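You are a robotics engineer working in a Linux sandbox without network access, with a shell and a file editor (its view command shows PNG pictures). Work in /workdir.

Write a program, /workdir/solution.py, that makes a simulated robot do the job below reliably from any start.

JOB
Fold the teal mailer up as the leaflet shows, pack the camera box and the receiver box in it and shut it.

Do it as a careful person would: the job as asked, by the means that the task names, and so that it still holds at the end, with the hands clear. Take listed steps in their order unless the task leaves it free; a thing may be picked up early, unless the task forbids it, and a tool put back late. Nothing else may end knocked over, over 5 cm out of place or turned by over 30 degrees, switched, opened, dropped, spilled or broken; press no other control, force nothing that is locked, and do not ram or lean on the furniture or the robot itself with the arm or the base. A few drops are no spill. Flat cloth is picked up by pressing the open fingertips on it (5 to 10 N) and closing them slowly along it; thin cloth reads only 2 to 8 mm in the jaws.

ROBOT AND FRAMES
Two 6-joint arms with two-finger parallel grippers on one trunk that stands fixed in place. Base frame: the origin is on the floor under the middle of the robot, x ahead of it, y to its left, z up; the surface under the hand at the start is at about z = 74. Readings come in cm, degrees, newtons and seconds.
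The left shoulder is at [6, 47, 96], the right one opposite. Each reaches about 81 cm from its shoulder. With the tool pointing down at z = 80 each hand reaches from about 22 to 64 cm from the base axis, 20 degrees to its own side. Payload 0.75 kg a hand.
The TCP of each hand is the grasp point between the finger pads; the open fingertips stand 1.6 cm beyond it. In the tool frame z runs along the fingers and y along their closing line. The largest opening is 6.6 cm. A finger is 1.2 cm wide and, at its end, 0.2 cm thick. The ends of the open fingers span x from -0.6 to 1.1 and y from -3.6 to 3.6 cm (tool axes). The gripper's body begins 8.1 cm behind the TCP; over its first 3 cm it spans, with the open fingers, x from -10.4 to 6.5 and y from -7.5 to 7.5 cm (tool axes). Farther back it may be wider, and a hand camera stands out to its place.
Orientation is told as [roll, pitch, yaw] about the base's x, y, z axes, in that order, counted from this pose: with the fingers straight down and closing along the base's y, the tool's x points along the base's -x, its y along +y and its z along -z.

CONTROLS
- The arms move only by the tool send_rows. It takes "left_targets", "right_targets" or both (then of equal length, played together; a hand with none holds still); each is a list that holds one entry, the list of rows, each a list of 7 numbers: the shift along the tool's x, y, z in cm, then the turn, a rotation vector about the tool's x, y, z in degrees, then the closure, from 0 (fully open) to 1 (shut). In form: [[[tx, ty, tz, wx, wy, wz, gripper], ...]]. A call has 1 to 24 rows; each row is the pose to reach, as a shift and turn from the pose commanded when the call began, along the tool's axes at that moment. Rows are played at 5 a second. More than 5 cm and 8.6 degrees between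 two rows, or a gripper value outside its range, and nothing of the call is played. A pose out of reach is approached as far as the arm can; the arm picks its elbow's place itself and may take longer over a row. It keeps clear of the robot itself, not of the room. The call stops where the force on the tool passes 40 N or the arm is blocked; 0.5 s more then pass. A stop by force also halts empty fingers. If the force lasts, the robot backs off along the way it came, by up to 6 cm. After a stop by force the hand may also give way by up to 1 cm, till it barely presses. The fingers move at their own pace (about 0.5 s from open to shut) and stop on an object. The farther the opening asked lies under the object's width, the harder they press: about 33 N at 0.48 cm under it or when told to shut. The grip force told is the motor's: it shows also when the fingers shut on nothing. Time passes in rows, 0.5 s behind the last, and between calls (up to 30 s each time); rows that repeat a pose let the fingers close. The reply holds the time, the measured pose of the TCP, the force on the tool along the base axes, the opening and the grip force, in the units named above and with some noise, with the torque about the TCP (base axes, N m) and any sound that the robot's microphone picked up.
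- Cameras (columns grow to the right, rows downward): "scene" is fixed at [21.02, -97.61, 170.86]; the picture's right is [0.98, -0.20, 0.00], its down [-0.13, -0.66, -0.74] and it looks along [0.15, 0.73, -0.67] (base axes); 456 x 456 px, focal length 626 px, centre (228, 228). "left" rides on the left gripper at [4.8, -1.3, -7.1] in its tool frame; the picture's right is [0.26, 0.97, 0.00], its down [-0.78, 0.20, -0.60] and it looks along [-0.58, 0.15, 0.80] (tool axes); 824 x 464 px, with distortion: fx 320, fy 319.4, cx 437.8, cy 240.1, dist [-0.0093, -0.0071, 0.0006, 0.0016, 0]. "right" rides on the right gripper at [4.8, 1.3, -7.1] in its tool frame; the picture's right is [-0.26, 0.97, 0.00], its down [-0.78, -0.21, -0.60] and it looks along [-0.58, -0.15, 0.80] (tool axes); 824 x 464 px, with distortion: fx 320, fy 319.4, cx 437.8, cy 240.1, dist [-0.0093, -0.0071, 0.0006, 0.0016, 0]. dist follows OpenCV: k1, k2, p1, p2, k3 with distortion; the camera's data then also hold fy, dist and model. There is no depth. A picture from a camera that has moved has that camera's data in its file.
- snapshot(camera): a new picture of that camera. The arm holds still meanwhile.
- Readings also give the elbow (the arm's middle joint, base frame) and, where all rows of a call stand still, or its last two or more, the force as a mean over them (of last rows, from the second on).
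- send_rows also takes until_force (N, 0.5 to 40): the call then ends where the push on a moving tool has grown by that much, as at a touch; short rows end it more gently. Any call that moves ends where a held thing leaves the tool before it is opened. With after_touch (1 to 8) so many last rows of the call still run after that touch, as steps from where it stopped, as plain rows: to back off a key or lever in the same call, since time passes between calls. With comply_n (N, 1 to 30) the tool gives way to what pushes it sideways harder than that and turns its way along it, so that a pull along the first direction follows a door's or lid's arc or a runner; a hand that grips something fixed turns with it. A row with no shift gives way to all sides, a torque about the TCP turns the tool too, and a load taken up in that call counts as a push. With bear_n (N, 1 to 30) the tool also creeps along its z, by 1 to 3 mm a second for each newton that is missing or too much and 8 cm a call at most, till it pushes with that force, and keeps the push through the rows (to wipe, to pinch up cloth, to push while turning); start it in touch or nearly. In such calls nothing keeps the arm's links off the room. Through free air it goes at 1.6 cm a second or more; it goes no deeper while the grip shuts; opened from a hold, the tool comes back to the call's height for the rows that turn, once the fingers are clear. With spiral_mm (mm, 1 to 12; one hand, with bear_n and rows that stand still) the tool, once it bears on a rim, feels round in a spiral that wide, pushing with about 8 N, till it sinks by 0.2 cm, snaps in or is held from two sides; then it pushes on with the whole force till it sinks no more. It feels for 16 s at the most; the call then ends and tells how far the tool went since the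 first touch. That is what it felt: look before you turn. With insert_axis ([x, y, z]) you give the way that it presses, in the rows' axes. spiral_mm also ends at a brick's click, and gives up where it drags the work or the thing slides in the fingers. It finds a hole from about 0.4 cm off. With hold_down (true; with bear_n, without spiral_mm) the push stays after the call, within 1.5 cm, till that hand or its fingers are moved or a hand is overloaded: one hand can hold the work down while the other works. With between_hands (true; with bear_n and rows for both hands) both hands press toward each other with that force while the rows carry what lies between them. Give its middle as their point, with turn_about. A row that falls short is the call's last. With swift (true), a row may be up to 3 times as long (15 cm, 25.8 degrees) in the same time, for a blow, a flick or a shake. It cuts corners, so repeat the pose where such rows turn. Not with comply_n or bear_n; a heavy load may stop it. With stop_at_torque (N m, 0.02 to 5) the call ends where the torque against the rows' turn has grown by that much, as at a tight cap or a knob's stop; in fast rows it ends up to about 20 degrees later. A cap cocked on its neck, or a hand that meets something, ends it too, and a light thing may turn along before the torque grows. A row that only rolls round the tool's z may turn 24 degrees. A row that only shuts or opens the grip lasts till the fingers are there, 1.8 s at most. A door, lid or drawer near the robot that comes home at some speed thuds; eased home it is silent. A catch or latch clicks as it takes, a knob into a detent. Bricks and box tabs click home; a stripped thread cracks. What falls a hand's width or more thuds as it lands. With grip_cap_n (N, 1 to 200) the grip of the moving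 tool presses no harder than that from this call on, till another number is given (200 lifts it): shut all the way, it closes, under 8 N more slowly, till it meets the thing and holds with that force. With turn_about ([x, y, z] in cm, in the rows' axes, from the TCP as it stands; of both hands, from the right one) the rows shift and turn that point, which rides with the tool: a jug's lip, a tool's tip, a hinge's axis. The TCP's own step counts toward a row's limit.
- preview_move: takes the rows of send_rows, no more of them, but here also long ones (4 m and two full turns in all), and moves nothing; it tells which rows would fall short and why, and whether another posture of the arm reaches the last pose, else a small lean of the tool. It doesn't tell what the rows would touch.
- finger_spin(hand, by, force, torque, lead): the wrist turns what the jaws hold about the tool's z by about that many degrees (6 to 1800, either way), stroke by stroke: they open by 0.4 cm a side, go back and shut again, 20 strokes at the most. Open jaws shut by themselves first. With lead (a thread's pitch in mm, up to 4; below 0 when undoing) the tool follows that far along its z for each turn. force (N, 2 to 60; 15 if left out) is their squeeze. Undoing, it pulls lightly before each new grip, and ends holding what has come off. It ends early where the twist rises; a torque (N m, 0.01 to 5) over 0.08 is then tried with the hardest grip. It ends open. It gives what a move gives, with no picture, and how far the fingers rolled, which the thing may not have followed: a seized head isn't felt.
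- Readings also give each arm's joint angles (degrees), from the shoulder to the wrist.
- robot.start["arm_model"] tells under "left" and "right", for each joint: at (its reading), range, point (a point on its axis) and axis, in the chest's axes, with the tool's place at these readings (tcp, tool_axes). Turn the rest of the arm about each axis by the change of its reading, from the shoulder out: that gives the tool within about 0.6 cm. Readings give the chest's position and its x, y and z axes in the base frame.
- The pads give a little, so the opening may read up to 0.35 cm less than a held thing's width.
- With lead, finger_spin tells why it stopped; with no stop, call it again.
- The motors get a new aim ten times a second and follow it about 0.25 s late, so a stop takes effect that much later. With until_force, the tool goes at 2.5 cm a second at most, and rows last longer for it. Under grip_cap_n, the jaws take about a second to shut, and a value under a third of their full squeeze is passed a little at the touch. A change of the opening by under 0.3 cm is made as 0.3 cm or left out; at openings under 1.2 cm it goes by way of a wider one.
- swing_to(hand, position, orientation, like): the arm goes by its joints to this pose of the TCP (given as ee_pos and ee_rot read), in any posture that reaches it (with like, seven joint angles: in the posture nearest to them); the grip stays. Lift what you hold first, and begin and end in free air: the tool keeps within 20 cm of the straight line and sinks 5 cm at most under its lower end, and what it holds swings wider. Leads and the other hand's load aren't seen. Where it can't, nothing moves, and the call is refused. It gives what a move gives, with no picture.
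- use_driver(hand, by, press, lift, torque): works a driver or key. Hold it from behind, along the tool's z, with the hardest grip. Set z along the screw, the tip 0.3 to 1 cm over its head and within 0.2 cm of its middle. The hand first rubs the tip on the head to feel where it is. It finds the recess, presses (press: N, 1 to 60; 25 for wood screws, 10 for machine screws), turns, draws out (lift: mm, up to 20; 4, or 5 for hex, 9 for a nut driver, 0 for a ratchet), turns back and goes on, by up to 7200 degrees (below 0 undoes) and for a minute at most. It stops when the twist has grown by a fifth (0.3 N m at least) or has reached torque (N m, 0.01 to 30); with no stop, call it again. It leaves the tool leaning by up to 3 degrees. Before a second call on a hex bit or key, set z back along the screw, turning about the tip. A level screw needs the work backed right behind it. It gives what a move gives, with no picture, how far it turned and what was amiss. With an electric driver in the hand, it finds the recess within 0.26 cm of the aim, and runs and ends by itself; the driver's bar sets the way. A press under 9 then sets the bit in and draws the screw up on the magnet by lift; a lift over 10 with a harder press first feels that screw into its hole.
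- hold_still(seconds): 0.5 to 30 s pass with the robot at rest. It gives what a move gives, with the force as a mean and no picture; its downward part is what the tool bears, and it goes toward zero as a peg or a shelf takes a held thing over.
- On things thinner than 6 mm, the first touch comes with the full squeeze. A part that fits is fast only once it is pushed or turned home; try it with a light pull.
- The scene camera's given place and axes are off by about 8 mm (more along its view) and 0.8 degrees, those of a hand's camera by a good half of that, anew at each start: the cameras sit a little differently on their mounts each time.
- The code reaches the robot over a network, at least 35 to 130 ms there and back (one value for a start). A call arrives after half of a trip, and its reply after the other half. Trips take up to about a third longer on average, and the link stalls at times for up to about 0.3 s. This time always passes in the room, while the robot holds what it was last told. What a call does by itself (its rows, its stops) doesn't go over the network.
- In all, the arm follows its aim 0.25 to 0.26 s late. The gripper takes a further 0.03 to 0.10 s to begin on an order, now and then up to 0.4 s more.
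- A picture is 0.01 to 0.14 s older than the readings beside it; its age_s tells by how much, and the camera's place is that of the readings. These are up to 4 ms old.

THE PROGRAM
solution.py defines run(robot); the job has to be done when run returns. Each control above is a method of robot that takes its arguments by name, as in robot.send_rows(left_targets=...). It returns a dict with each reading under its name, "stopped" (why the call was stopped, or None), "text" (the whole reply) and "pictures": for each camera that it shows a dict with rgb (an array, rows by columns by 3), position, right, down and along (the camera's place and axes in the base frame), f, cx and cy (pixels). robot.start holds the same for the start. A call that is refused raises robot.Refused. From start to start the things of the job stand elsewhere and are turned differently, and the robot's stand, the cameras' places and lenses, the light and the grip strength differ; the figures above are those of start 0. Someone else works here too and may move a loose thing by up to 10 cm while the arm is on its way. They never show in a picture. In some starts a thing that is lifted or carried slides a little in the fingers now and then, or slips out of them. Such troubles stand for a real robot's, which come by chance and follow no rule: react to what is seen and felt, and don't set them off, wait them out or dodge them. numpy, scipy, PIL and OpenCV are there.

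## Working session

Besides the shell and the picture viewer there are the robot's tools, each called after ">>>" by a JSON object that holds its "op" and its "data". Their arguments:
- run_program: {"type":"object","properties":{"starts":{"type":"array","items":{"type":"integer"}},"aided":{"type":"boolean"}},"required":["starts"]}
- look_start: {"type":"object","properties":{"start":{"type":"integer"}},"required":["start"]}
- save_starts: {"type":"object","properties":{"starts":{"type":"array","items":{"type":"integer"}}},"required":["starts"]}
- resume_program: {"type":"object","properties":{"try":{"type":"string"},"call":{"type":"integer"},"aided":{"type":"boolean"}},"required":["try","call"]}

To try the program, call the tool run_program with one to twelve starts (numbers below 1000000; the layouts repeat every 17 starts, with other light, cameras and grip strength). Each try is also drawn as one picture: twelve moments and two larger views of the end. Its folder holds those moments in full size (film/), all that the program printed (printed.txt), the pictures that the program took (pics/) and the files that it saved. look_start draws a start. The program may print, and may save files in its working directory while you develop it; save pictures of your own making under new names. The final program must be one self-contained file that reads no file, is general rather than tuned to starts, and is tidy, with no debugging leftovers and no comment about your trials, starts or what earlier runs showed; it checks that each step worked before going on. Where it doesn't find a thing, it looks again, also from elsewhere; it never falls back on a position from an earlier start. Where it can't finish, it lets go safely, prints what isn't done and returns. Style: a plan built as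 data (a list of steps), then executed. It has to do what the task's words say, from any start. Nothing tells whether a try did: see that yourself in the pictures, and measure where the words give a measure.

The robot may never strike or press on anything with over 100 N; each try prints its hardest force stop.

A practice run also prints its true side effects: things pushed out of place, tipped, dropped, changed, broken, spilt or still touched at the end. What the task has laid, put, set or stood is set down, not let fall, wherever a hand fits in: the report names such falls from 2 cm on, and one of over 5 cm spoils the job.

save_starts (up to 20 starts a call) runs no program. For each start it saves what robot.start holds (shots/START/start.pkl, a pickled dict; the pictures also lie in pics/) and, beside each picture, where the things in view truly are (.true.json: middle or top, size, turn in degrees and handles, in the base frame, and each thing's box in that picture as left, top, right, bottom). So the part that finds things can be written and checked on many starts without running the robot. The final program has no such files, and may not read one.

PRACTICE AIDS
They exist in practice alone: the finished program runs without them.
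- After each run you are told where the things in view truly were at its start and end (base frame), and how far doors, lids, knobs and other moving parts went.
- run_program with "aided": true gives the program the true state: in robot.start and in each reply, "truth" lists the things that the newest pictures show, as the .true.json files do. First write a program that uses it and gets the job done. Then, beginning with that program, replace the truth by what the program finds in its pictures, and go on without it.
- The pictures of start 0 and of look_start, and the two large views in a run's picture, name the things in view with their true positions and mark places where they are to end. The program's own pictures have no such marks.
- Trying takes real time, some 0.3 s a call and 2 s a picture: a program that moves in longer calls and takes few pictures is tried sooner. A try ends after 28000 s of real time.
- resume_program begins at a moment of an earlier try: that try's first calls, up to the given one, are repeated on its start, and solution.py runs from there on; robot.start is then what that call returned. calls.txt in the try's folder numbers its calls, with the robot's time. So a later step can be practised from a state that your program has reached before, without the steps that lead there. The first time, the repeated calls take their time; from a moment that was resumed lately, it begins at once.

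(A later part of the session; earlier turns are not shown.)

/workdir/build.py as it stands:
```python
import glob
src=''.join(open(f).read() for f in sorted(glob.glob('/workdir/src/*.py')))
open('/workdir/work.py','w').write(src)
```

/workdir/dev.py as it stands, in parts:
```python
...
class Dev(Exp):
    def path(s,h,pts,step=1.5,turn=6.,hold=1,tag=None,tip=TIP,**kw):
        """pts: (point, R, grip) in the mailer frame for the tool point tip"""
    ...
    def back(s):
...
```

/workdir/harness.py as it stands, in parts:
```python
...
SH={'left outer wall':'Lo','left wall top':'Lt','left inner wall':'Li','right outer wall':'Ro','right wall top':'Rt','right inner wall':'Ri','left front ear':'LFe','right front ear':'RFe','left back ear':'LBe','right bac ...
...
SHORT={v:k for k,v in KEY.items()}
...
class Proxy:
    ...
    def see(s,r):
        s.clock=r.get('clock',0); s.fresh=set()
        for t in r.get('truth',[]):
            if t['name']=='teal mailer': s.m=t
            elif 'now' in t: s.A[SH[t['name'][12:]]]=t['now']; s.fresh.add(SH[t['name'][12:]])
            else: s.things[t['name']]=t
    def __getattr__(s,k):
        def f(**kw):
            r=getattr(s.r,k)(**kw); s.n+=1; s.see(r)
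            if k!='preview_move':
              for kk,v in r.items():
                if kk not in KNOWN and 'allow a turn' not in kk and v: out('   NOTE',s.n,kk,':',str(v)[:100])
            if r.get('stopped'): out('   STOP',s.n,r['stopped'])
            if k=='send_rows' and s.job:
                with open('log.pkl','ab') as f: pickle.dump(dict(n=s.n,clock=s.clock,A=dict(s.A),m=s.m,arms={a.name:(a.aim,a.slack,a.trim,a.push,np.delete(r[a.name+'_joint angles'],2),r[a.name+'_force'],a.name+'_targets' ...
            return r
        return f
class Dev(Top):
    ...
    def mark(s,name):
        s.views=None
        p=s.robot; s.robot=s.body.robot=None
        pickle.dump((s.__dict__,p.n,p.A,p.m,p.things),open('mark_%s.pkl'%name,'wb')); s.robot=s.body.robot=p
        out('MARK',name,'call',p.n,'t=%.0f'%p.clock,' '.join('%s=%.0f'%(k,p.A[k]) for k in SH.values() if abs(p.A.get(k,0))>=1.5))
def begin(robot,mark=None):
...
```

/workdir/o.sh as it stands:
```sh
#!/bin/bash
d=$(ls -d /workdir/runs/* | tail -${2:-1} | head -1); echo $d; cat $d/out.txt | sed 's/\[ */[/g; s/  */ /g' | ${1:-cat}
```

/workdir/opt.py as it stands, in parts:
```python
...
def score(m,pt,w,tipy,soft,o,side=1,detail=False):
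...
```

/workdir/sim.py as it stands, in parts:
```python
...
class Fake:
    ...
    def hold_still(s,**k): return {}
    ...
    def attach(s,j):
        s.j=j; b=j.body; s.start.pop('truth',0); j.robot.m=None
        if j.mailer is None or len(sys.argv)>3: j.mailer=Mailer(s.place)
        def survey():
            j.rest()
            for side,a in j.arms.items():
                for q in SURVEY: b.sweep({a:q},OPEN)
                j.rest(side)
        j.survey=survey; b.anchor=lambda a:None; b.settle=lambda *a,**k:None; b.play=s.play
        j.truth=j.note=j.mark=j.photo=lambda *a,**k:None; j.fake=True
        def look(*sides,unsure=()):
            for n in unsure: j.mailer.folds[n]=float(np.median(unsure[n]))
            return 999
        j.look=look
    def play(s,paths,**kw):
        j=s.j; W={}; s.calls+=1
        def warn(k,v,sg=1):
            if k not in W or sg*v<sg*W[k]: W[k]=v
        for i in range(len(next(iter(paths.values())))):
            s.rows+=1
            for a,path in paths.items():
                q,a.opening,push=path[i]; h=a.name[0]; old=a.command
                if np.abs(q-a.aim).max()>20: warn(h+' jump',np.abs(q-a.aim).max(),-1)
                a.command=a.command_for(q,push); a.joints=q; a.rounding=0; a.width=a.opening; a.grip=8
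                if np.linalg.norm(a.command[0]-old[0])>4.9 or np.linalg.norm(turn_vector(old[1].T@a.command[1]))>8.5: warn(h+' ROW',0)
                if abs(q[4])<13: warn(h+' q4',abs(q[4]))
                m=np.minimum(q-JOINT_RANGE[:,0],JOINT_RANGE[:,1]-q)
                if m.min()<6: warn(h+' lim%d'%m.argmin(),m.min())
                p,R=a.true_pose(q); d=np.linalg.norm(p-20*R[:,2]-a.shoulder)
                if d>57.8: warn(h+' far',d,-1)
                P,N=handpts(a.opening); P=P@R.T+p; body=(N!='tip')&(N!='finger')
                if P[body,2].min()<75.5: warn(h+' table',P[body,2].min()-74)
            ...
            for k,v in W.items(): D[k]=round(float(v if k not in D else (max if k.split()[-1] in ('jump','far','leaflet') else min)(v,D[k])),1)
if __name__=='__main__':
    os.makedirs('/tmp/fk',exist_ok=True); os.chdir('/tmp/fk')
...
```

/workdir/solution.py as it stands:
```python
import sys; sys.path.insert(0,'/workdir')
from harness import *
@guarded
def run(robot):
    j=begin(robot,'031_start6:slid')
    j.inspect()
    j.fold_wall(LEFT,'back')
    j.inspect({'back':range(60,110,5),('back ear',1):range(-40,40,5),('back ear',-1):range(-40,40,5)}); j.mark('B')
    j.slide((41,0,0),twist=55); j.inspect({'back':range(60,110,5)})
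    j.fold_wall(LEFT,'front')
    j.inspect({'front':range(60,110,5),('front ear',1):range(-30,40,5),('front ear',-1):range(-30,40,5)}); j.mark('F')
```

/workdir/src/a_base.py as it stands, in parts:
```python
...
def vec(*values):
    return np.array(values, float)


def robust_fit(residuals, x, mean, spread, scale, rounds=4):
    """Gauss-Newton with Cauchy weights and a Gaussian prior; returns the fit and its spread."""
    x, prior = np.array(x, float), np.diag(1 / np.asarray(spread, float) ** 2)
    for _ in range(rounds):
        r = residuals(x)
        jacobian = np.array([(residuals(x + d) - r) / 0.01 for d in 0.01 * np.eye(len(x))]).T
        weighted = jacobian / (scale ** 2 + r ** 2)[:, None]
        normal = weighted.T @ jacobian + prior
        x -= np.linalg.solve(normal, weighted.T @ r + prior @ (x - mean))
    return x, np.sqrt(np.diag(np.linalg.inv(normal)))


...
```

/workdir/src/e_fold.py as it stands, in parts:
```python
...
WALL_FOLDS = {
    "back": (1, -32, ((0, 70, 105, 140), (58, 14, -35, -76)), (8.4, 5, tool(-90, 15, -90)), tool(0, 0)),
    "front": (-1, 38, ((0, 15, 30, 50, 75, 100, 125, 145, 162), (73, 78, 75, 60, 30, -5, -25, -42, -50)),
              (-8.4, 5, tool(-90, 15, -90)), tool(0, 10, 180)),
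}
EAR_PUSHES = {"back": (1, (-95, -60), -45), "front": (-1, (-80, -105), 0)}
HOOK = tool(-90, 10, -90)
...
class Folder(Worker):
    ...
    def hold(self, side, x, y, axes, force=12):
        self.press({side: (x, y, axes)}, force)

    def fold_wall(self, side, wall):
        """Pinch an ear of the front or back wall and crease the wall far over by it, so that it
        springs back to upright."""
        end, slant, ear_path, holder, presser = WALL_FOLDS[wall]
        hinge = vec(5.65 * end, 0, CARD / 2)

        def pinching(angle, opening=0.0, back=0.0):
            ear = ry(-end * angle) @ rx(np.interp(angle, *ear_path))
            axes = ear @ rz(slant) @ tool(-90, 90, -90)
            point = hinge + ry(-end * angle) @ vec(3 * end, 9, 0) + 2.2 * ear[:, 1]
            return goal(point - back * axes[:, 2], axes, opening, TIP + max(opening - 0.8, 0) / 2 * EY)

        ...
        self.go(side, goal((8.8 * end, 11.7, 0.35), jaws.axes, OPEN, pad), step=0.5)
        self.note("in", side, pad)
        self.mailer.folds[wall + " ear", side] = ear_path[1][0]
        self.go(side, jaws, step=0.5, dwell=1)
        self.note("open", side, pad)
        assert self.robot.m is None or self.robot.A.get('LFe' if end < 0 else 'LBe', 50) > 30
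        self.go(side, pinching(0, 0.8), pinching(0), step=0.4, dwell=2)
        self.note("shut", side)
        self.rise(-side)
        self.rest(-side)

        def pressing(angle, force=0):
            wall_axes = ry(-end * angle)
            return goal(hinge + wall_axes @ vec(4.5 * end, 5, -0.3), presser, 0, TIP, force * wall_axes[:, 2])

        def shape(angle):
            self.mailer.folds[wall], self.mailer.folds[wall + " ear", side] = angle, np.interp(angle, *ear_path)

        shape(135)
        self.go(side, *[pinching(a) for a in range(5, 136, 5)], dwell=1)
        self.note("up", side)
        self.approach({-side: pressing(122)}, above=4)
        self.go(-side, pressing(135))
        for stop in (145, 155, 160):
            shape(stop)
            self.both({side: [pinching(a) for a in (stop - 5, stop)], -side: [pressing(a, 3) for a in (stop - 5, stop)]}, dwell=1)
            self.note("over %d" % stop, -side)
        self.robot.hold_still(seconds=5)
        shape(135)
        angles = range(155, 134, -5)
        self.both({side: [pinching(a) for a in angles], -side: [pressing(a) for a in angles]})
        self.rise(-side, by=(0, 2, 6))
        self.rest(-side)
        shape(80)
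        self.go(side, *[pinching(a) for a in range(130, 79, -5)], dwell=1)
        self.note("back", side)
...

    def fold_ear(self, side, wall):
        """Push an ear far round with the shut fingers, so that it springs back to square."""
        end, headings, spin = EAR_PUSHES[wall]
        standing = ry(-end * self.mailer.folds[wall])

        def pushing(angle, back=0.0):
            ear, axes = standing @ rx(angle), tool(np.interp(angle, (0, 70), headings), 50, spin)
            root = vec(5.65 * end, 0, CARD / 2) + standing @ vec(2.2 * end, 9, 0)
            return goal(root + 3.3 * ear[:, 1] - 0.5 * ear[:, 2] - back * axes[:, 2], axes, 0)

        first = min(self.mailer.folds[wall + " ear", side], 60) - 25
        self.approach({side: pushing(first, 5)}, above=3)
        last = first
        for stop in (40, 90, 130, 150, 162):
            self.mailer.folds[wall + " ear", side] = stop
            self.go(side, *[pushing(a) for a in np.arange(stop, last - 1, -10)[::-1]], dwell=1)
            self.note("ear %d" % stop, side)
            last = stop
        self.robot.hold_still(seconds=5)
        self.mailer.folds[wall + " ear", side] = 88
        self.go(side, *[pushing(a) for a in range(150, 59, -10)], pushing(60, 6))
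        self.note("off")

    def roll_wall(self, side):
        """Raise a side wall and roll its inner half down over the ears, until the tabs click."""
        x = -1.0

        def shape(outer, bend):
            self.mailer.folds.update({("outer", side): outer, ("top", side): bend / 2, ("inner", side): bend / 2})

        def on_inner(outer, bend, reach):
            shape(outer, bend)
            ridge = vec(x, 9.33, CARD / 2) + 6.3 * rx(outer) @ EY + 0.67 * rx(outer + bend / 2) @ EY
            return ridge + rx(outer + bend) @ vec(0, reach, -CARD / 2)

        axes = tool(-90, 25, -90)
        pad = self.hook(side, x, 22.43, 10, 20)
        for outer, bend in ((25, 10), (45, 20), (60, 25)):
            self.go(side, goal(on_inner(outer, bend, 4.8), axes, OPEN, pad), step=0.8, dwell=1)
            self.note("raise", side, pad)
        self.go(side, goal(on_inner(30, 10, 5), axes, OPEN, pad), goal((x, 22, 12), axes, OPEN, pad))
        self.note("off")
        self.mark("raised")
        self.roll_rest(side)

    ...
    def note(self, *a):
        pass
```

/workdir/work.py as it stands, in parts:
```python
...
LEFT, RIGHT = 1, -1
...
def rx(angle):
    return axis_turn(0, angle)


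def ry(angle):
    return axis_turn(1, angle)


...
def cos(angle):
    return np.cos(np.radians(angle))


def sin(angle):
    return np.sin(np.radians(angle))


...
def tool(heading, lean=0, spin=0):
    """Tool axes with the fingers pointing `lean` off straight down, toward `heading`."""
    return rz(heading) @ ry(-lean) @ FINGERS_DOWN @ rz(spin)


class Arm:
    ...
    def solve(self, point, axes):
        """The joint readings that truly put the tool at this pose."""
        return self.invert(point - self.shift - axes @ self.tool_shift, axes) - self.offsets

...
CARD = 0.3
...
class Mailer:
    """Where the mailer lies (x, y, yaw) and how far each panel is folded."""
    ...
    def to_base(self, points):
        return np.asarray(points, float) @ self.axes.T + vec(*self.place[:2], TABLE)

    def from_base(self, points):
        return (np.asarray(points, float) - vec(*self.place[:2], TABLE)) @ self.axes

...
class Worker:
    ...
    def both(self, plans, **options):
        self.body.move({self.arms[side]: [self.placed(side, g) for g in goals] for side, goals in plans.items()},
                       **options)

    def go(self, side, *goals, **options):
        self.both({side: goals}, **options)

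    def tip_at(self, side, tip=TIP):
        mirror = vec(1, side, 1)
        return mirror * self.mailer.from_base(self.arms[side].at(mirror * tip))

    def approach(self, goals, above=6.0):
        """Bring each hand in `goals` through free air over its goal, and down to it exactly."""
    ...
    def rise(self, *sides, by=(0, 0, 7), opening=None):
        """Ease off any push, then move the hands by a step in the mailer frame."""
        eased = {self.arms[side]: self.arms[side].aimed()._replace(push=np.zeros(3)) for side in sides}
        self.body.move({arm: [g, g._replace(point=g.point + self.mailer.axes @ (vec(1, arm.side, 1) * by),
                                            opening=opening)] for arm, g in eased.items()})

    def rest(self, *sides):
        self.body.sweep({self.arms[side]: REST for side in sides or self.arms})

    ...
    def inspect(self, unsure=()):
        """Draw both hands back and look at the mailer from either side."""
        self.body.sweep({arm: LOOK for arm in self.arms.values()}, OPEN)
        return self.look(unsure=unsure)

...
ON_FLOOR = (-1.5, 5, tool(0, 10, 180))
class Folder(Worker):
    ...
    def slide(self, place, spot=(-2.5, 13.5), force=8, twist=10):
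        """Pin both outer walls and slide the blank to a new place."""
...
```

```bash
cd /workdir
python3 - <<'E'
s=open('src/e_fold.py').read()
a=s.index("        self.rise(-side)\n        self.rest(-side)\n\n        def pressing"); b=s.index("    def fold_ear(")
s=s[:a]+'''        self.rise(-side)
        self.hold(-side, *steady, force=8)

        def shape(angle):
            self.mailer.folds[wall], self.mailer.folds[wall + " ear", side] = angle, np.interp(angle, *ear_path)

        for stop in (45, 90, 135, 160):
            shape(min(stop, 147))
            self.go(side, *[pinching(a) for a in range(int(stop - 40 if stop < 150 else 140), stop + 1, 5)], dwell=1)
            self.note("up %d" % stop, side)
        self.robot.hold_still(seconds=30)
        self.note("held", side)
        shape(90)
        self.go(side, *[pinching(a) for a in range(155, 94, -5)], dwell=1)
        self.note("back", side)
        self.go(side, pinching(95)._replace(opening=2.5), pinching(90, back=7)._replace(opening=2.5))
        self.note("off", side)
        self.rise(-side)

'''+s[b:]
s=s.replace("end, slant, ear_path, holder, presser =","end, slant, ear_path, holder, steady =")
s=s.replace("tool(-90, 15, -90)), tool(0, 0)),","tool(-90, 15, -90)), (0, 18.5, tool(-90, 18, -90))),").replace("tool(-90, 15, -90)), tool(0, 10, 180)),","tool(-90, 15, -90)), (0, 18.5, tool(-90, 18, -90))),")
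open('src/e_fold.py','w').write(s)
E
python3 build.py; python3 sim.py
```

```text
fold_wall:831 run:7 {l rail-Lid: 1.0, l rail-Lw: -0.1, l finger-Lw: -0.1, l finger-LBe: 0.2}
fold_wall:836 run:7 {l finger-Lid: 0.2, l cam-Lw: -0.1, l rail-Lid: -0.1, l rail-Lw: -0.1, l wrist-Lid: 0.3, l wrist-T: 0.7, l finger-Lw: -0.1, l finger-LBe: 0.0, l wrist-Lw: 0.7}
press:746 slide:778 run:9 {l mount-Lid: 1.1}
fold_wall:813 run:10 {l jump: 24.4}
fold_wall:831 run:10 {l finger-LFe: 0.1, l table: 1.3, l cam-Lw: 0.8}
fold_wall:836 run:10 {l table: 1.3}
fold_wall:838 run:10 {l table: 1.3}
calls 57 rows 536
```

>>> {"op": "resume_program", "data": {"try": "031_start6", "call": 54, "aided": true}}

```text
start 6: the program ran to its end; ended at 311 s after 90 calls; force stops 0; side effects: none; picture: runs/066_start6/film.png
truly, at the start (base frame, cm): teal mailer middle [33.6, 1.6, 74.1], turned -104.0 degrees; camera box middle [30.4, 32.8, 75.0], turned 107.0 degrees; teal mailer inside top [34.0, 1.5, 74.3], turned -104.0 degrees; receiver box middle [32.2, -37.0, 74.9], turned 0.0 degrees; teal mailer right wall top middle [29.7, -13.9, 74.1], turned to 0.0 degrees (shut 90.0, open 0.0); teal mailer right outer wall middle [30.5, -10.5, 74.1], turned to -0.0 degrees (shut 90.0, open 0.0); teal mailer right inner wall middle [28.8, -17.2, 74.1], turned to 0.0 degrees (shut 90.0, open 0.0); teal mailer right back ear middle [39.2, -11.7, 74.1], turned to 0.0 degrees (shut 90.0, open 0.0); teal mailer right front ear middle [22.4, -7.4, 74.1], turned to -0.0 degrees (shut 90.0, open 0.0); teal mailer left outer wall middle [36.7, 13.7, 74.1], turned to -0.0 degrees (shut 90.0, open 0.0); teal mailer left front ear middle [28.0, 14.9, 74.1], turned to -0.0 degrees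 (shut 90.0, open 0.0); teal mailer left wall top middle [37.5, 17.1, 74.1], turned to 0.0 degrees (shut 90.0, open 0.0); teal mailer right lid wing middle [48.0, -12.9, 74.1], turned to 0.0 degrees (shut 90.0, open 0.0); teal mailer back wall middle [42.1, -0.6, 74.1], turned to -0.0 degrees (shut 90.0, open 0.0); teal mailer left inner wall middle [38.4, 20.4, 74.1], turned to 0.0 degrees (shut 90.0, open 0.0); teal mailer front wall middle [25.1, 3.8, 74.1], turned to 0.0 degrees (shut 90.0, open 0.0)
truly, at the end (base frame, cm): teal mailer middle [41.4, 0.4, 74.2], turned -90.0 degrees; camera box middle [30.4, 32.8, 75.0], turned 107.0 degrees; teal mailer inside top [41.8, 0.4, 74.3], turned -90.0 degrees; receiver box middle [32.2, -37.0, 74.9], turned 0.0 degrees; teal mailer right lid wing middle [48.7, -10.1, 85.9], turned to 0.1 degrees (shut 90.0, open 0.0); teal mailer left lid wing middle [48.7, 10.9, 85.9], turned to 0.1 degrees (shut 90.0, open 0.0); teal mailer right front ear middle [35.0, -11.0, 77.2], turned to -17.8 degrees (shut 90.0, open 0.0); teal mailer left front ear middle [35.6, 11.9, 77.2], turned to -3.1 degrees (shut 90.0, open 0.0); teal mailer tuck flap middle [49.9, 0.4, 94.0], turned to -0.0 degrees (shut 90.0, open 0.0); teal mailer right inner wall middle [41.4, -19.0, 74.1], turned to 0.4 degrees (shut 90.0, open 0.0); teal mailer left inner wall middle [41.3, 19.8, 74.3], turned to -0.0 degrees (shut 90.0, open 0.0); teal mailer right wall top middle [41.4, -15.6, 74.2], turned to -0.4 degrees (shut 90.0, open 0.0); teal mailer left wall top middle [41.4, 16.4, 74.2], turned to 0.6 degrees (shut 90.0, open 0.0); teal mailer lid middle [48.7, 0.4, 85.8], turned to -0.0 degrees (shut 90.0, open 0.0); teal mailer right outer wall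 middle [41.4, -12.1, 74.2], turned to 0.0 degrees (shut 90.0, open 0.0); teal mailer left outer wall middle [41.4, 12.9, 74.2], turned to 0.6 degrees (shut 90.0, open 0.0)
truly, parts that move: teal mailer right wall top turns from 90 (shut) to 0 (open) degrees: 0 at the start, -0.5 to 3.6 on the way, -0.4 at the end; teal mailer right outer wall turns from 90 (shut) to 0 (open) degrees: -0 at the start, -11.9 to 0.7 on the way, 0 at the end; teal mailer right inner wall turns from 90 (shut) to 0 (open) degrees: 0 at the start, 0 to 5.2 on the way, 0.4 at the end; teal mailer right back ear turns from 90 (shut) to 0 (open) degrees: 0 at the start, -11.1 to 0.2 on the way, -0.9 at the end; teal mailer right front ear turns from 90 (shut) to 0 (open) degrees: -0 at the start, -35.4 to 0.4 on the way, -17.8 at the end; teal mailer left outer wall turns from 90 (shut) to 0 (open) degrees: -0 at the start, -0.1 to 3.1 on the way, 0.6 at the end; teal mailer left front ear turns from 90 (shut) to 0 (open) degrees: -0 at the start, -45.7 to 71.9 on the way, -3.1 at the end; teal mailer left wall top turns from 90 (shut) to 0 (open) degrees: 0 at the start, 0 to 0.7 on the way, 0.6 at the end
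```

```bash
cd /workdir && ./o.sh "grep -v -E (at|arc|go|low|in|open).l.tip"
```

```text
/workdir/runs/066_start6
58 look [30.8 -0.2 -3.2] d [-0.5 -0.1 -0.2] n 338 0.2s
76 shut l tip[8.4 10. 2. ] e[-0.2 -0.2 -0.1] F[9 -9 -1] w0.17/28 LBe=57
84 up 45 l tip[6.9 11. 3. ] e[-0.1 0.1 -0.1] F[7 -4 -6] w0.21/28 Lt=0 B=41 LBe=30 M=(31.3,0.2,74.2,-2.0,0)
85 up 90 l tip[6.1 11.2 3.1] e[-0.1 0.1 -0. ] F[-6 2 4] w0.21/28 B=87 LBe=-14 M=(31.3,0.2,74.1,-2.0,0)
86 up 135 l tip[5. 9.9 3.7] e[-0. 0.2 -0. ] F[2 0 -3] w0.17/28 B=133 LBe=-70 M=(31.3,0.2,74.2,-2.0,0)
87 up 160 l tip[4.3 9.9 3.6] e[0.7 0.3 0.5] F[8 -6 -2] w0.24/28 Ro=-2 Ri=1 RBe=-8 B=141 LBe=-76 M=(31.0,0.3,74.2,-2.0,0)
88 held l tip[4.3 9.9 3.6] e[0.7 0.3 0.5] F[8 -6 -2] w0.24/28 Rt=1 Ro=-3 Ri=2 RBe=-11 Lo=1 LBe=-77 M=(30.8,0.3,74.3,-1.0,1)
89 back l tip[5.9 11.3 3. ] e[-0.3 0.2 -0.2] F[0 2 2] w0.21/28 Rt=4 Ro=-12 Ri=5 RBe=-1 Lo=3 B=90 LBe=-25 M=(31.0,0.2,74.7,-2.0,3)
90 off l tip[7.4 16.9 6.6] e[-0.2 0. -0.2] F[6 -2 -5] w2.52/0 Rt=0 Ro=0 Ri=0 Lo=0 LBe=-35 M=(31.0,0.3,74.2,-2.0,0)
95 look [30.5 0.2 -1.8] d [-0.5 -0.1 0.2] n 266 B=82/90 LBe=-36/-35 RBe=-2/-1 0.4s
MARK B call 95 t=0 LBe=-35 B=90
101 slid l tip[-2.6 13.6 0.4] e[-0.1 0.1 0.1] F[-9 4 12] w0.00/21 Rt=1 LFe=1 Lt=1 LBe=-34 M=(41.3,0.0,74.1,0.0,0)
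101 slid r tip[-2.6 13.8 0.2] e[-0.1 0.3 -0.1] F[-9 4 12] w0.00/22 
106 look [40.8 -0.1 -0.3] d [-0.5 -0.1 -0.3] n 430 B=80/90 LBe=-35/-34 RBe=-2/-1 0.2s
124 shut l tip[-8.9 9.5 2.2] e[-0.2 -0.1 -0. ] F[3 -9 -1] w0.17/28 Ro=1 LFe=71 LBe=-36 M=(41.3,0.1,74.2,0.0,0)
132 up 45 l tip[-6.7 10. 3.8] e[-0.3 0.1 0.1] F[-6 5 5] w0.21/28 Ro=0 LFe=64 F=41 M=(41.5,0.3,74.1,0.0,0)
133 up 90 l tip[-5.3 11.1 3.5] e[0. -0. 0.3] F[5 -4 -2] w0.21/28 LFe=9 F=87 M=(41.5,0.3,74.2,0.0,0)
134 up 135 l tip[-4.2 10.8 3.4] e[0.2 -0. 0.3] F[-3 0 2] w0.17/28 LFe=-33 F=133 M=(41.4,0.3,74.2,0.0,0)
135 up 160 l tip[-3.8 10.5 3.2] e[-0.4 0.1 0.4] F[-8 8 10] w0.32/28 RFe=-20 LFe=-46 F=146 M=(41.4,0.4,74.2,0.0,0)
136 held l tip[-3.8 10.5 3.2] e[-0.4 0.1 0.4] F[-8 8 10] w0.32/28 Ro=-1 Ri=1 RFe=-35 LFe=-45 F=150
138 back l tip[-5.3 11.1 3.4] e[0. -0.1 0.3] F[-3 1 6] w0.17/28 Rt=2 Ro=-5 Ri=2 RFe=-18 Lo=1 LFe=2 F=95 M=(41.4,0.4,74.4,0.0,1)
139 off l tip[-4.6 16.6 7.1] e[-0.2 -0. -0.3] F[4 -3 -6] w2.48/0 Rt=0 Ro=0 Ri=0 LFe=-3 M=(41.4,0.4,74.1,0.0,0)
144 look [40.8 0.3 -0.1] d [-0.6 -0.1 -0.1] n 439 F=72/95 B=82/80 LFe=-4/-3 LBe=-37/-36 RFe=-7/-18 RBe=-2/-1 0.4s
MARK F call 144 t=0 LFe=-3 RFe=-18 LBe=-36 F=95 B=80
```

```bash
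cd /workdir && python3 - <<'E'
s=open('harness.py').read()
s=s.replace("""            else: s.things[t['name']]=t
""","""            else: s.things[t['name']]=t
        if s.m:
            M=Mailer((*s.m['centre'][:2],s.m['yaw']+90)); T={SH[t['name'][12:]]:t for t in r.get('truth',[]) if 'now' in t}
            for w,e,C in (('B',1,('Lid','LBe','RBe')),('F',-1,('LFe','RFe'))):
                E=[]
                for c in C:
                    if w in s.fresh or c not in T or (E and 'Lid' in T and w=='B'): continue
                    p=M.from_base(T[c]['centre']); a=T[c]['now']
                    own=np.degrees(np.arctan2(5.5*sin(a),6.3+5.5*cos(a)) if c=='Lid' else np.arctan2(2.47*sin(a),3.06))
                    E.append(np.degrees(np.arctan2(p[2]-.15,e*p[0]-5.65))-own)
                if E and abs(np.mean(E)-s.A.get(w,0))>2.5 and s.m['tilt']<1: s.A[w]=round(float(np.mean(E)),1)
""")
open('harness.py','w').write(s)
E
cat > solution.py <<'E'
import sys; sys.path.insert(0,'/workdir')
from harness import *
@guarded
def run(robot):
    j=begin(robot,'066_start6:F')
    j.mailer.folds.update({'front':88,'back':82,('front ear',-1):-18})
    j.slide((38,0,0),twist=55); j.inspect(); j.mailer.folds.update({'front':88,'back':82})
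    j.mark('FB')
    for side in (LEFT,RIGHT):
        j.hold(-side,*ON_FLOOR,force=8)
        j.fold_ear(side,'back'); j.rest(side); j.fold_ear(side,'front'); j.rest(side)
        j.rise(-side,by=(0,0,10)); j.rest(-side)
    j.inspect(); j.mark('ears')
E
python3 sim.py; grep -n "ears" -B12 runs/055_start6/out.txt | tail -30 | cut -c1-150; ls runs/055_start6
```

```text
slide:790 run:7 {l mount-Lid: -0.1, l mount-Lw: 0.0, r mount-Lid: -0.1, r mount-Rw: 0.5}
fold_ear:857 run:11 {l rail-Lw: -0.1, l cam-LFe: -0.1, l mount-Lw: 0.6, l finger-F: 0.4, l finger-LFe: 0.2, r cam-RFe: 0.2, r mount-Rw: 0.6, r rail-Rw: 0.5, r finger-F: 0.4, r finger-RFe: 0.2}
fold_ear:862 run:11 {l cam-LFe: -0.1, l finger-LBe: -0.0, l mount-Lw: 1.0, l finger-LFe: -0.0, l rail-Lw: 0.5, r cam-RFe: 0.2, r finger-RBe: -0.0, r mount-Rw: 1.0, r finger-RFe: -0.0, r rail-Rw: 0.5}
calls 53 rows 543
19-202 ear 90 r tip[3.9 9.9 3.5] e[ 0.2  0.4 -0.2] F[-1  5 -2] w0.00/22 RBe=78 B=66
20-203 ear 130 r tip[4.  7.5 3.4] e[-0.1  0.2  0. ] F[-4  4  3] w0.00/22 RBe=125 B=63
21-204 ear 150 r tip[4.7 6.6 3. ] e[-0.1  0.2 -0. ] F[-5  5  3] w0.00/21 RBe=144 B=60
22-205 ear 162 r tip[5.1 6.2 2.8] e[-0.3  0.2 -0. ] F[-4  4  3] w0.00/22 RBe=156
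23-207 off  RBe=92
24-212 ear 40 r tip[-5.  12.   2.8] e[-0.2  0.2 -0. ] F[-5  3  2] w0.00/22 RFe=27 F=92
25-213 ear 90 r tip[-3.3  9.8  3.3] e[-0.   0.3 -0. ] F[-5  5  3] w0.00/22 RFe=85 F=86
26-214 ear 130 r tip[-3.6  7.4  3.2] e[0.1 0.1 0. ] F[-3  4  3] w0.00/21 RFe=125 F=73
27-215 ear 150 r tip[-4.1  6.5  3. ] e[0.3 0.2 0.1] F[0 3 3] w0.00/22 RFe=140 F=71
28-216 ear 162 r tip[-4.7  6.3  2.7] e[0.3 0.2 0. ] F[2 1 2] w0.00/22 RFe=151 F=70
29-218 off  RFe=89
30-223 look [37.9 -0.  -1. ] d [-0.6 -0.1  0. ] n 383 F=70/70 B=59/60 Lid=0/-0 LFe=32/87 LBe=89/88 RFe=56/89 RBe=63/92 0.3s
31:MARK ears call 223 t=0 LFe=87 RFe=89 LBe=88 RBe=92 F=70 B=60
calls.txt
film
film.png
log.pkl
look_164.pkl
look_192.pkl
look_223.pkl
mark_FB.pkl
mark_ears.pkl
out.txt
pics
printed.txt
solution.py
```

```bash
cd /workdir && cat runs/055_start6/solution.py | tail -14; python3 - <<'E'
s=open('sim.py').read()
s=s.replace("""        j.look=look
""","""        j.look=look
        SN={}; g0=work.goal; both=j.both; s.shown=None; s.morph=None
        def goal(*a,**k):
            g=g0(*a,**k); SN[id(g.point)]=(g,dict(j.mailer.folds)); return g
        work.goal=goal; import solution; solution.goal=goal
        def both2(plans,**k):
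            n=max(map(len,plans.values())); end=dict(j.mailer.folds)
            for i in range(n):
                G={sd:[gs[min(i,len(gs)-1)]] for sd,gs in plans.items()}; g=next(iter(G.values()))[0]
                s.morph=(s.shown or end,SN.get(id(g.point),(0,end))[1]); both(G,**k); s.calls-=i>0
            s.morph=None; j.mailer.folds.update(end)
        j.both=both2
""")
s=s.replace("""            s.rows+=1
""","""            s.rows+=1
            if s.morph:
                u=(i+1)/len(next(iter(paths.values()))); j.mailer.folds.update({k:v+(s.morph[1][k]-v)*u for k,v in s.morph[0].items()})
            s.shown=dict(j.mailer.folds)
""")
open('sim.py','w').write(s)
s=open('src/e_fold.py').read()
s=s.replace('''            ear, axes = standing @ rx(angle), tool(''','''            self.mailer.folds[wall + " ear", side] = max(angle, rests)
            ear, axes = standing @ rx(angle), tool(''')
s=s.replace('''        first = min(self.mailer.folds[wall + " ear", side], 60) - 25
''','''        rests = self.mailer.folds[wall + " ear", side]
        first = min(rests, 60) - 25
''')
s=s.replace('''            self.mailer.folds[wall + " ear", side] = stop
''','').replace('''        self.mailer.folds[wall + " ear", side] = 88
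''','''        rests = 88
''')
s=s.replace('''            ear = ry(-end * angle) @ rx(np.interp(angle, *ear_path))
''','''            self.mailer.folds.update({wall: min(angle, 147), (wall + " ear", side): np.interp(angle, *ear_path)})
            ear = ry(-end * angle) @ rx(np.interp(angle, *ear_path))
''')
s=s.replace('''        def shape(angle):
            self.mailer.folds[wall], self.mailer.folds[wall + " ear", side] = angle, np.interp(angle, *ear_path)

        for stop in (45, 90, 135, 160):
            shape(min(stop, 147))
''','''        for stop in (45, 90, 135, 160):
''').replace("        shape(90)\n","")
open('src/e_fold.py','w').write(s)
E
python3 build.py; sed -i 's/twist=55/twist=75/' solution.py; python3 sim.py
```

```text
import sys; sys.path.insert(0,'/workdir')
from harness import *
@guarded
def run(robot):
    j=begin(robot,'054_start6:F')
    j.slide((38,0,0),twist=70); j.inspect({'front':range(60,100,5)}); j.mark('FB')
    for side in (LEFT,RIGHT):
        j.hold(-side,*ON_FLOOR)
        for wall in ('back','front'): j.fold_ear(side,wall)
        j.rise(-side,by=(0,0,10))
        j.inspect({(w+' ear',side):range(40,120,5) for w in ('front','back')})
    j.mark('ears')
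slide:790 run:7 {l rail-Lw: 0.1, r rail-Rw: -0.1}
fold_ear:854 run:11 {l rail-Lw: -0.1, l finger-LBe: 0.4, l cam-LFe: -0.1, l mount-Lw: 0.6, l finger-LFe: 0.1, l finger-F: 0.4, r cam-RFe: 0.2, r mount-Rw: 0.6, r finger-RFe: 0.1, r rail-Rw: 0.5, r finger-F: 0.4}
fold_ear:859 run:11 {l cam-LFe: -0.1, l mount-Lw: 1.0, l rail-Lw: 0.5, r cam-RFe: 0.2, r mount-Rw: 1.0, r rail-Rw: 0.5}
calls 53 rows 621
```

```bash
cd /workdir && cat > t11.py <<'E'
from opt import *
import sys
from multiprocessing import Pool
def cand(wall,end,W,ang,other,o,h=2.6,r=3.3):
    standing=ry(-end*W[wall]); ear=standing@rx(ang); root=vec(5.65*end,0,.15)+standing@vec(h*end,9,0)
    f=dict(W); k='LBe' if end>0 else 'LFe'; f[k]=ang; f['LFe' if end>0 else 'LBe']=other
    return (o,f,root+r*ear[:,1]-.5*ear[:,2],tool(*o),0,0,[k])
def sc(place,c):
    lab,f,p,ax,w,ty,soft=c; m=Mailer(place); m.folds.update({KEY[k]:v for k,v in f.items()})
    return score(m,p,w,ty,[KEY[k] for k in soft],ax,1)
def job(a):
    place,wall,end,other,angs=a; R=[]
    for o in itertools.product(range(-150,61,15),range(10,61,10),range(-180,180,30)):
        s=9
        for ang in angs:
            for W in (dict(B=88,F=95),dict(B=72,F=80)):
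                s=min(s,sc(place,cand(wall,end,W,ang,other,o)))
                if s<0: break
            if s<0: break
        R.append((round(float(s),1),o))
    return a,sorted(R,reverse=True)[:7]
if __name__=='__main__':
    J=[((x,0,0),w,e,ot,an) for x in (40.5,) for w,e,A in (('B',1,((-40,0,40),(40,80),(80,120,160))),('F',-1,((-30,0,40),(40,80),(80,120,160)))) for ot in (-10,88) for an in A]
    for a,r in Pool(8).map(job,J): print(a[1],a[3],a[4],str(r).replace(' ',''))
E
nproc; time python3 t11.py
```

```text
2
B -10 (-40, 0, 40) [(1.3,(-60,50,0)),(1.3,(-105,50,0)),(1.0,(-90,50,0)),(1.0,(-90,50,-30)),(1.0,(-105,50,-30)),(0.9,(-60,50,-30)),(0.9,(-75,50,0))]
B -10 (40, 80) [(2.0,(-75,50,0)),(2.0,(-75,50,-30)),(1.5,(-60,50,-60)),(1.5,(-75,50,-60)),(1.4,(-15,40,150)),(1.3,(-60,50,120)),(1.3,(-60,50,-30))]
B -10 (80, 120, 160) [(0.7,(0,40,-180)),(0.7,(-15,40,150)),(0.5,(0,30,-180)),(0.4,(-30,40,-180)),(0.3,(-30,40,150)),(0.2,(30,40,-150)),(0.2,(15,40,-180))]
B 88 (-40, 0, 40) [(1.3,(-60,50,0)),(1.3,(-105,50,0)),(1.0,(-90,50,0)),(1.0,(-90,50,-30)),(1.0,(-105,50,-30)),(0.9,(-60,50,-30)),(0.9,(-75,50,0))]
B 88 (40, 80) [(2.6,(-60,50,0)),(2.4,(-60,50,-30)),(2.0,(-75,50,0)),(2.0,(-75,50,-30)),(1.5,(-60,50,-60)),(1.5,(-75,50,-60)),(1.4,(-30,50,90))]
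B 88 (80, 120, 160) [(0.5,(0,30,-180)),(0.4,(-30,40,-180)),(0.3,(-60,50,-90)),(0.2,(0,30,150)),(0.2,(-75,60,-30)),(0.1,(-30,40,150)),(0.1,(-60,60,-30))]
F -10 (-30, 0, 40) [(3.6,(-90,20,60)),(3.6,(-90,20,-120)),(3.5,(-90,20,150)),(3.2,(-90,40,150)),(3.2,(-105,40,150)),(3.1,(-75,10,60)),(3.0,(-15,20,90))]
F -10 (40, 80) [(2.8,(-90,40,150)),(2.8,(-90,30,150)),(2.6,(-90,30,60)),(2.4,(-60,20,90)),(2.4,(-60,20,-90)),(2.4,(-75,40,-90)),(2.4,(-75,40,-120))]
F -10 (80, 120, 160) [(0.7,(-105,50,-120)),(0.5,(-105,50,150)),(0.3,(-105,50,60)),(0.2,(60,10,150)),(0.2,(60,10,-30)),(0.2,(-60,10,30)),(0.2,(-60,10,-150))]
F 88 (-30, 0, 40) [(3.6,(-90,20,60)),(3.6,(-90,20,-120)),(3.5,(-90,20,150)),(3.2,(-90,40,150)),(3.2,(-105,40,150)),(3.1,(-75,10,60)),(3.0,(-15,20,90))]
F 88 (40, 80) [(2.8,(-90,40,150)),(2.8,(-90,30,150)),(2.6,(-90,30,60)),(2.4,(-60,20,90)),(2.4,(-60,20,-90)),(2.4,(-75,40,-90)),(2.4,(-75,40,-120))]
F 88 (80, 120, 160) [(0.7,(-105,50,-120)),(0.5,(-105,50,150)),(0.3,(-105,50,60)),(0.2,(60,10,150)),(0.2,(60,10,-30)),(0.2,(-60,10,30)),(0.2,(-60,10,-150))]
real	0m54.639s
user	1m44.620s
sys	0m0.093s
```

```bash
cd /workdir && cat > t11.py <<'E'
from opt import *
import sys
from multiprocessing import Pool
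def cand(wall,end,W,ang,other,o,h=2.6):
    r=np.interp(ang,(60,140),(3,4))
    standing=ry(-end*W[wall]); ear=standing@rx(ang); root=vec(5.65*end,0,.15)+standing@vec(h*end,9,0)
    f=dict(W); k='LBe' if end>0 else 'LFe'; f[k]=ang; f['LFe' if end>0 else 'LBe']=other
    return (o,f,root+r*ear[:,1]-.5*ear[:,2],tool(*o),0,0,[k])
def sc(place,c):
    lab,f,p,ax,w,ty,soft=c; m=Mailer(place); m.folds.update({KEY[k]:v for k,v in f.items()})
    return score(m,p,w,ty,[KEY[k] for k in soft],ax,1)
def job(a):
    place,wall,end,other,angs=a; R=[]
    for o in itertools.product(range(-135,31,15),range(10,61,10),range(-180,180,30)):
        s=9
        for ang in angs:
            for W in (dict(B=88,F=95),dict(B=72,F=80)):
                s=min(s,sc(place,cand(wall,end,W,ang,other,o)))
                if s<0: break
            if s<0: break
        R.append((round(float(s),1),o))
    return a,sorted(R,reverse=True)[:7]
if __name__=='__main__':
    J=[((x,0,0),w,e,ot,an) for x in (40.5,) for w,e,A in (('B',1,((80,110,142),)),('F',-1,((-30,30,80,110,142),))) for ot in (-10,88) for an in A]
    for a,r in Pool(2).map(job,J): print(a[1],a[3],a[4],str(r).replace(' ',''))
E
python3 t11.py
```

```text
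B -10 (80, 110, 142) [(1.7,(0,30,-180)),(1.2,(15,30,-180)),(1.2,(-15,30,150)),(1.2,(-15,30,-180)),(1.0,(0,40,-180)),(0.9,(15,40,-180)),(0.9,(15,30,150))]
B 88 (80, 110, 142) [(0.8,(30,30,-150)),(0.8,(0,30,-180)),(0.8,(-30,30,150)),(0.7,(30,30,-180)),(0.7,(-30,30,-180)),(0.7,(-60,50,120)),(0.6,(15,30,150))]
F -10 (-30, 30, 80, 110, 142) [(1.2,(-90,20,90)),(1.1,(-90,40,90)),(1.1,(-90,10,90)),(1.0,(-90,50,60)),(0.9,(-90,50,90)),(0.9,(-90,50,-120)),(0.6,(-60,10,120))]
F 88 (-30, 30, 80, 110, 142) [(1.2,(-90,20,90)),(1.1,(-90,40,90)),(1.1,(-90,10,90)),(1.0,(-90,50,60)),(0.9,(-90,50,90)),(0.9,(-90,50,-120)),(0.6,(-60,10,120))]
```

```bash
cd /workdir && cat > t12.py <<'E'
from t11 import *
O=list(itertools.product(range(-120,31,15),range(20,61,10),range(-180,180,30)))
place=(float(sys.argv[1]),0,0); angs=(-45,0,40,80,110,142)
def col(ang):
    C=[];Q=[]
    for o in O:
        s=9
        for W in (dict(B=88,F=95),dict(B=74,F=80)):
            c=cand('B',1,W,ang,-10,o); s=min(s,sc(place,c))
            if s<0: break
        m=Mailer(place); R=m.axes@c[3]
        try: q=ARMS[1].solve(m.to_base(c[2])-R@TIP,R)
        except Trouble: q=np.zeros(6)
        C.append(s); Q.append(q)
    return np.array(C),np.array(Q)
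if __name__=='__main__':
    R=Pool(2).map(col,angs)
    for w in (40,80):
        acc=(2-np.minimum(R[0][0],2))**2; back=[]
        for (c0,a),(c,b) in zip(R,R[1:]):
            T=acc[:,None]+((a[:,None]-b)**2).sum(2)/w**2; back.append(T.argmin(0)); acc=T.min(0)+(2-np.minimum(c,2))**2
        i=[acc.argmin()]
        for b in back[::-1]: i.append(b[i[-1]])
        for ang,(c,q),k in zip(angs,R,i[::-1]): print(ang,O[k],round(c[k],1),q[k].round())
E
python3 t12.py 40
```

```text
-45 (-60, 50, 0) 1.2 [  33.   41.  105.  120.   24. -140.]
0 (-75, 50, 0) 2.3 [  28.   40.  104.   95.   34. -131.]
40 (-75, 50, 0) 1.8 [  29.   38.  108.   99.   34. -134.]
80 (-75, 50, 0) 2.0 [  33.   37.  110.  103.   32. -135.]
110 (-75, 50, 0) 0.9 [  35.   37.  108.  103.   30. -134.]
142 (-75, 60, -30) 0.5 [  35.   42.  107.  119.   40. -119.]
-45 (-105, 50, 30) 1.2 [  23.   54.   75.   60.   61. -148.]
0 (-90, 50, 0) 1.9 [  25.   44.   95.   76.   46. -124.]
40 (-105, 50, 0) 1.3 [  24.   47.   88.   64.   57. -123.]
80 (0, 30, -180) 2.0 [ 54.  38.  94. -42.  37. -94.]
110 (0, 30, -180) 2.4 [ 56.  39.  91. -41.  40. -94.]
142 (0, 30, -180) 1.7 [ 57.  43.  84. -38.  42. -97.]
```

```bash
cd /workdir && python3 - <<'E'
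s=open('src/e_fold.py').read()
s=s.replace('''EAR_PUSHES = {"back": (1, (-95, -60), -45), "front": (-1, (-80, -105), 0)}''','''EAR_PUSHES = {"back": (1, {-45: (-62, 50, 0), 0: (-75, 50, 0), 100: (-75, 50, 0), 142: (-75, 58, -25)}),
              "front": (-1, {0: (-90, 25, 90)})}''')
a=s.index("    def fold_ear("); b=s.index("    def roll_wall(")
s=s[:a]+'''    def fold_ear(self, side, wall, most=145):
        """Push an ear far round with the shut fingers, so that it springs back to square."""
        end, attitudes = EAR_PUSHES[wall]
        standing = ry(-end * self.mailer.folds[wall])

        def pushing(angle, reach, back=0.0):
            self.mailer.folds[wall + " ear", side] = max(angle, rests)
            ear, axes = standing @ rx(angle), tool(*between(attitudes, angle))
            root = vec(5.65 * end, 0, CARD / 2) + standing @ vec(2.6 * end, 9, 0)
            return goal(root + reach * ear[:, 1] - 0.5 * ear[:, 2] - back * axes[:, 2], axes, 0)

        rests = self.mailer.folds[wall + " ear", side]
        first = min(rests, 60) - 25
        self.approach({side: pushing(first, 3, 5)}, above=3)
        last = first
        for stop in (90, most):
            self.go(side, *[pushing(a, np.interp(a, (60, 140), (3, 4))) for a in np.arange(stop, last - 1, -10)[::-1]], dwell=1)
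            self.note("ear %d" % stop, side)
            last = stop
        self.robot.hold_still(seconds=30)
        self.note("held")
        rests = 88
        self.go(side, *[pushing(a, 4) for a in range(most - 10, 59, -10)], pushing(60, 4, 6))
        self.note("off")

'''+s[b:]
open('src/e_fold.py','w').write(s)
s=open('src/a_base.py').read()
s=s.replace('''def robust_fit(''','''def between(table, key):
    """The values of a table of {key: values}, interpolated at this key."""
    return np.array([np.interp(key, list(table), column) for column in zip(*table.values())])


def robust_fit(''')
open('src/a_base.py','w').write(s)
E
python3 build.py; cat > solution.py <<'E'
import sys; sys.path.insert(0,'/workdir')
from harness import *
@guarded
def run(robot):
    j=begin(robot,'066_start6:F')
    j.mailer.folds.update({'front':90,'back':82,('front ear',-1):-18})
    for side in (LEFT,RIGHT):
        j.hold(-side,*ON_FLOOR,force=8)
        j.fold_ear(side,'back'); j.fold_ear(side,'front'); j.rest(side)
        j.rise(-side,by=(0,0,10)); j.rest(-side)
    j.inspect(); j.mark('ears')
E
python3 sim.py
```

```text
fold_ear:860 run:9 {l finger-LBe: 0.4, l mount-Lw: 0.1, l lim5: 0.8, l finger-LFe: -0.0, r mount-Rw: 0.1, r lim5: 3.9, r finger-RFe: -0.0}
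fold_ear:866 run:9 {l mount-Lw: 1.0, l finger-LFe: 0.3, l lim5: 3.9, r mount-Rw: 1.0, r finger-RFe: 0.3}
calls 33 rows 499
```

```bash
cd /workdir && sed -i 's/(-90, 25, 90)/(-90, 30, 72)/; s/-45: (-62, 50, 0), 0: (-75, 50, 0)/-45: (-62, 54, 0), 0: (-75, 52, 0)/; s/self.approach({side: pushing(first, 3, 5)}, above=3)/self.approach({side: pushing(first, 3, 5)}, above=1.5)/' src/e_fold.py && python3 build.py && python3 sim.py
```

```text
fold_ear:860 run:9 {l mount-Lw: 0.1, l lim5: 3.1, l finger-LFe: 0.0, r mount-Rw: 0.1, r finger-RFe: 0.0}
fold_ear:866 run:9 {l mount-Lw: 1.0, l finger-LFe: 0.5, r mount-Rw: 1.0, r finger-RFe: 0.5}
calls 33 rows 491
```

```bash
cd /workdir && python3 - <<'E'
s=open('sim.py').read()
s=s.replace("""            if k not in W or sg*v<sg*W[k]: W[k]=v
""","""            if k not in W or sg*v<sg*W[k]: W[k]=v
            if os.environ.get('V') and os.environ['V'] in k: print(k,round(float(v),1),{SHORT[n]:round(x) for n,x in j.mailer.folds.items() if x},[(np.round(a.aim).astype(int).tolist(),j.tip_at(a.side).round(1).tolist()) for a in paths])
""")
open('sim.py','w').write(s)
E
V="l mount" python3 sim.py | cut -c1-150 | head -20;  V="l lim" python3 sim.py | cut -c1-150 | head -4
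```

```text
l mount-Lw 1.0 {'F': 90, 'B': 82, 'LFe': -4, 'LBe': 132, 'RFe': -18, 'RBe': -2} [([35, 42, 106, 112, 36, -124], [2.9, 6.6, 3.2])]
l mount-Lw 1.0 {'F': 90, 'B': 82, 'LFe': -4, 'LBe': 135, 'RFe': -18, 'RBe': -2} [([35, 42, 106, 112, 36, -124], [2.9, 6.6, 3.2])]
l mount-Lw 0.1 {'F': 90, 'B': 82, 'LFe': -4, 'LBe': 140, 'RFe': -18, 'RBe': -2} [([35, 43, 104, 113, 37, -120], [3.3, 6.0, 3.1])]
l mount-Lw 0.1 {'F': 90, 'B': 82, 'LFe': -4, 'LBe': 145, 'RFe': -18, 'RBe': -2} [([35, 43, 104, 113, 37, -120], [3.3, 6.0, 3.1])]
l mount-Lw 1.0 {'F': 90, 'B': 82, 'LFe': -4, 'LBe': 135, 'RFe': -18, 'RBe': -2} [([35, 42, 106, 112, 36, -124], [2.9, 6.5, 3.2])]
fold_ear:860 run:9 {l mount-Lw: 0.1, l lim5: 3.1, l finger-LFe: 0.0, r mount-Rw: 0.1, r finger-RFe: 0.0}
fold_ear:866 run:9 {l mount-Lw: 1.0, l finger-LFe: 0.5, r mount-Rw: 1.0, r finger-RFe: 0.5}
calls 33 rows 491
l lim5 5.5 {'F': 90, 'B': 82, 'LFe': -4, 'LBe': 88, 'RFe': -18, 'RBe': -2} [([42, 25, 118, 53, 27, -170], [-7.3, 12.4, 4.2])]
l lim5 3.1 {'F': 90, 'B': 82, 'LFe': -4, 'LBe': 88, 'RFe': -18, 'RBe': -2} [([42, 28, 117, 56, 25, -172], [-7.1, 11.6, 2.7])]
l lim5 3.1 {'F': 90, 'B': 82, 'LFe': -4, 'LBe': 88, 'RFe': -18, 'RBe': -2} [([42, 28, 117, 56, 25, -172], [-7.1, 11.6, 2.7])]
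l lim5 3.1 {'F': 90, 'B': 82, 'LFe': -4, 'LBe': 88, 'RFe': -18, 'RBe': -2} [([42, 28, 116, 56, 26, -172], [-6.7, 11.9, 2.7])]
```

```bash
cd /workdir && sed -i 's/(-90, 30, 72)/(-90, 30, 62)/; s/142: (-75, 58, -25)/142: (-72, 55, -10)/' src/e_fold.py && python3 build.py && python3 sim.py
```

```text
fold_ear:860 run:9 {l rail-LFe: 1.1, l rail-Lw: 1.0, l finger-LFe: 0.0, l finger-F: 0.2, r rail-Rw: 1.0, r finger-RFe: 0.0, r finger-F: 0.2}
fold_ear:866 run:9 {l rail-LFe: 1.1, l finger-LFe: 0.4, r finger-RFe: 0.4}
calls 33 rows 472
```

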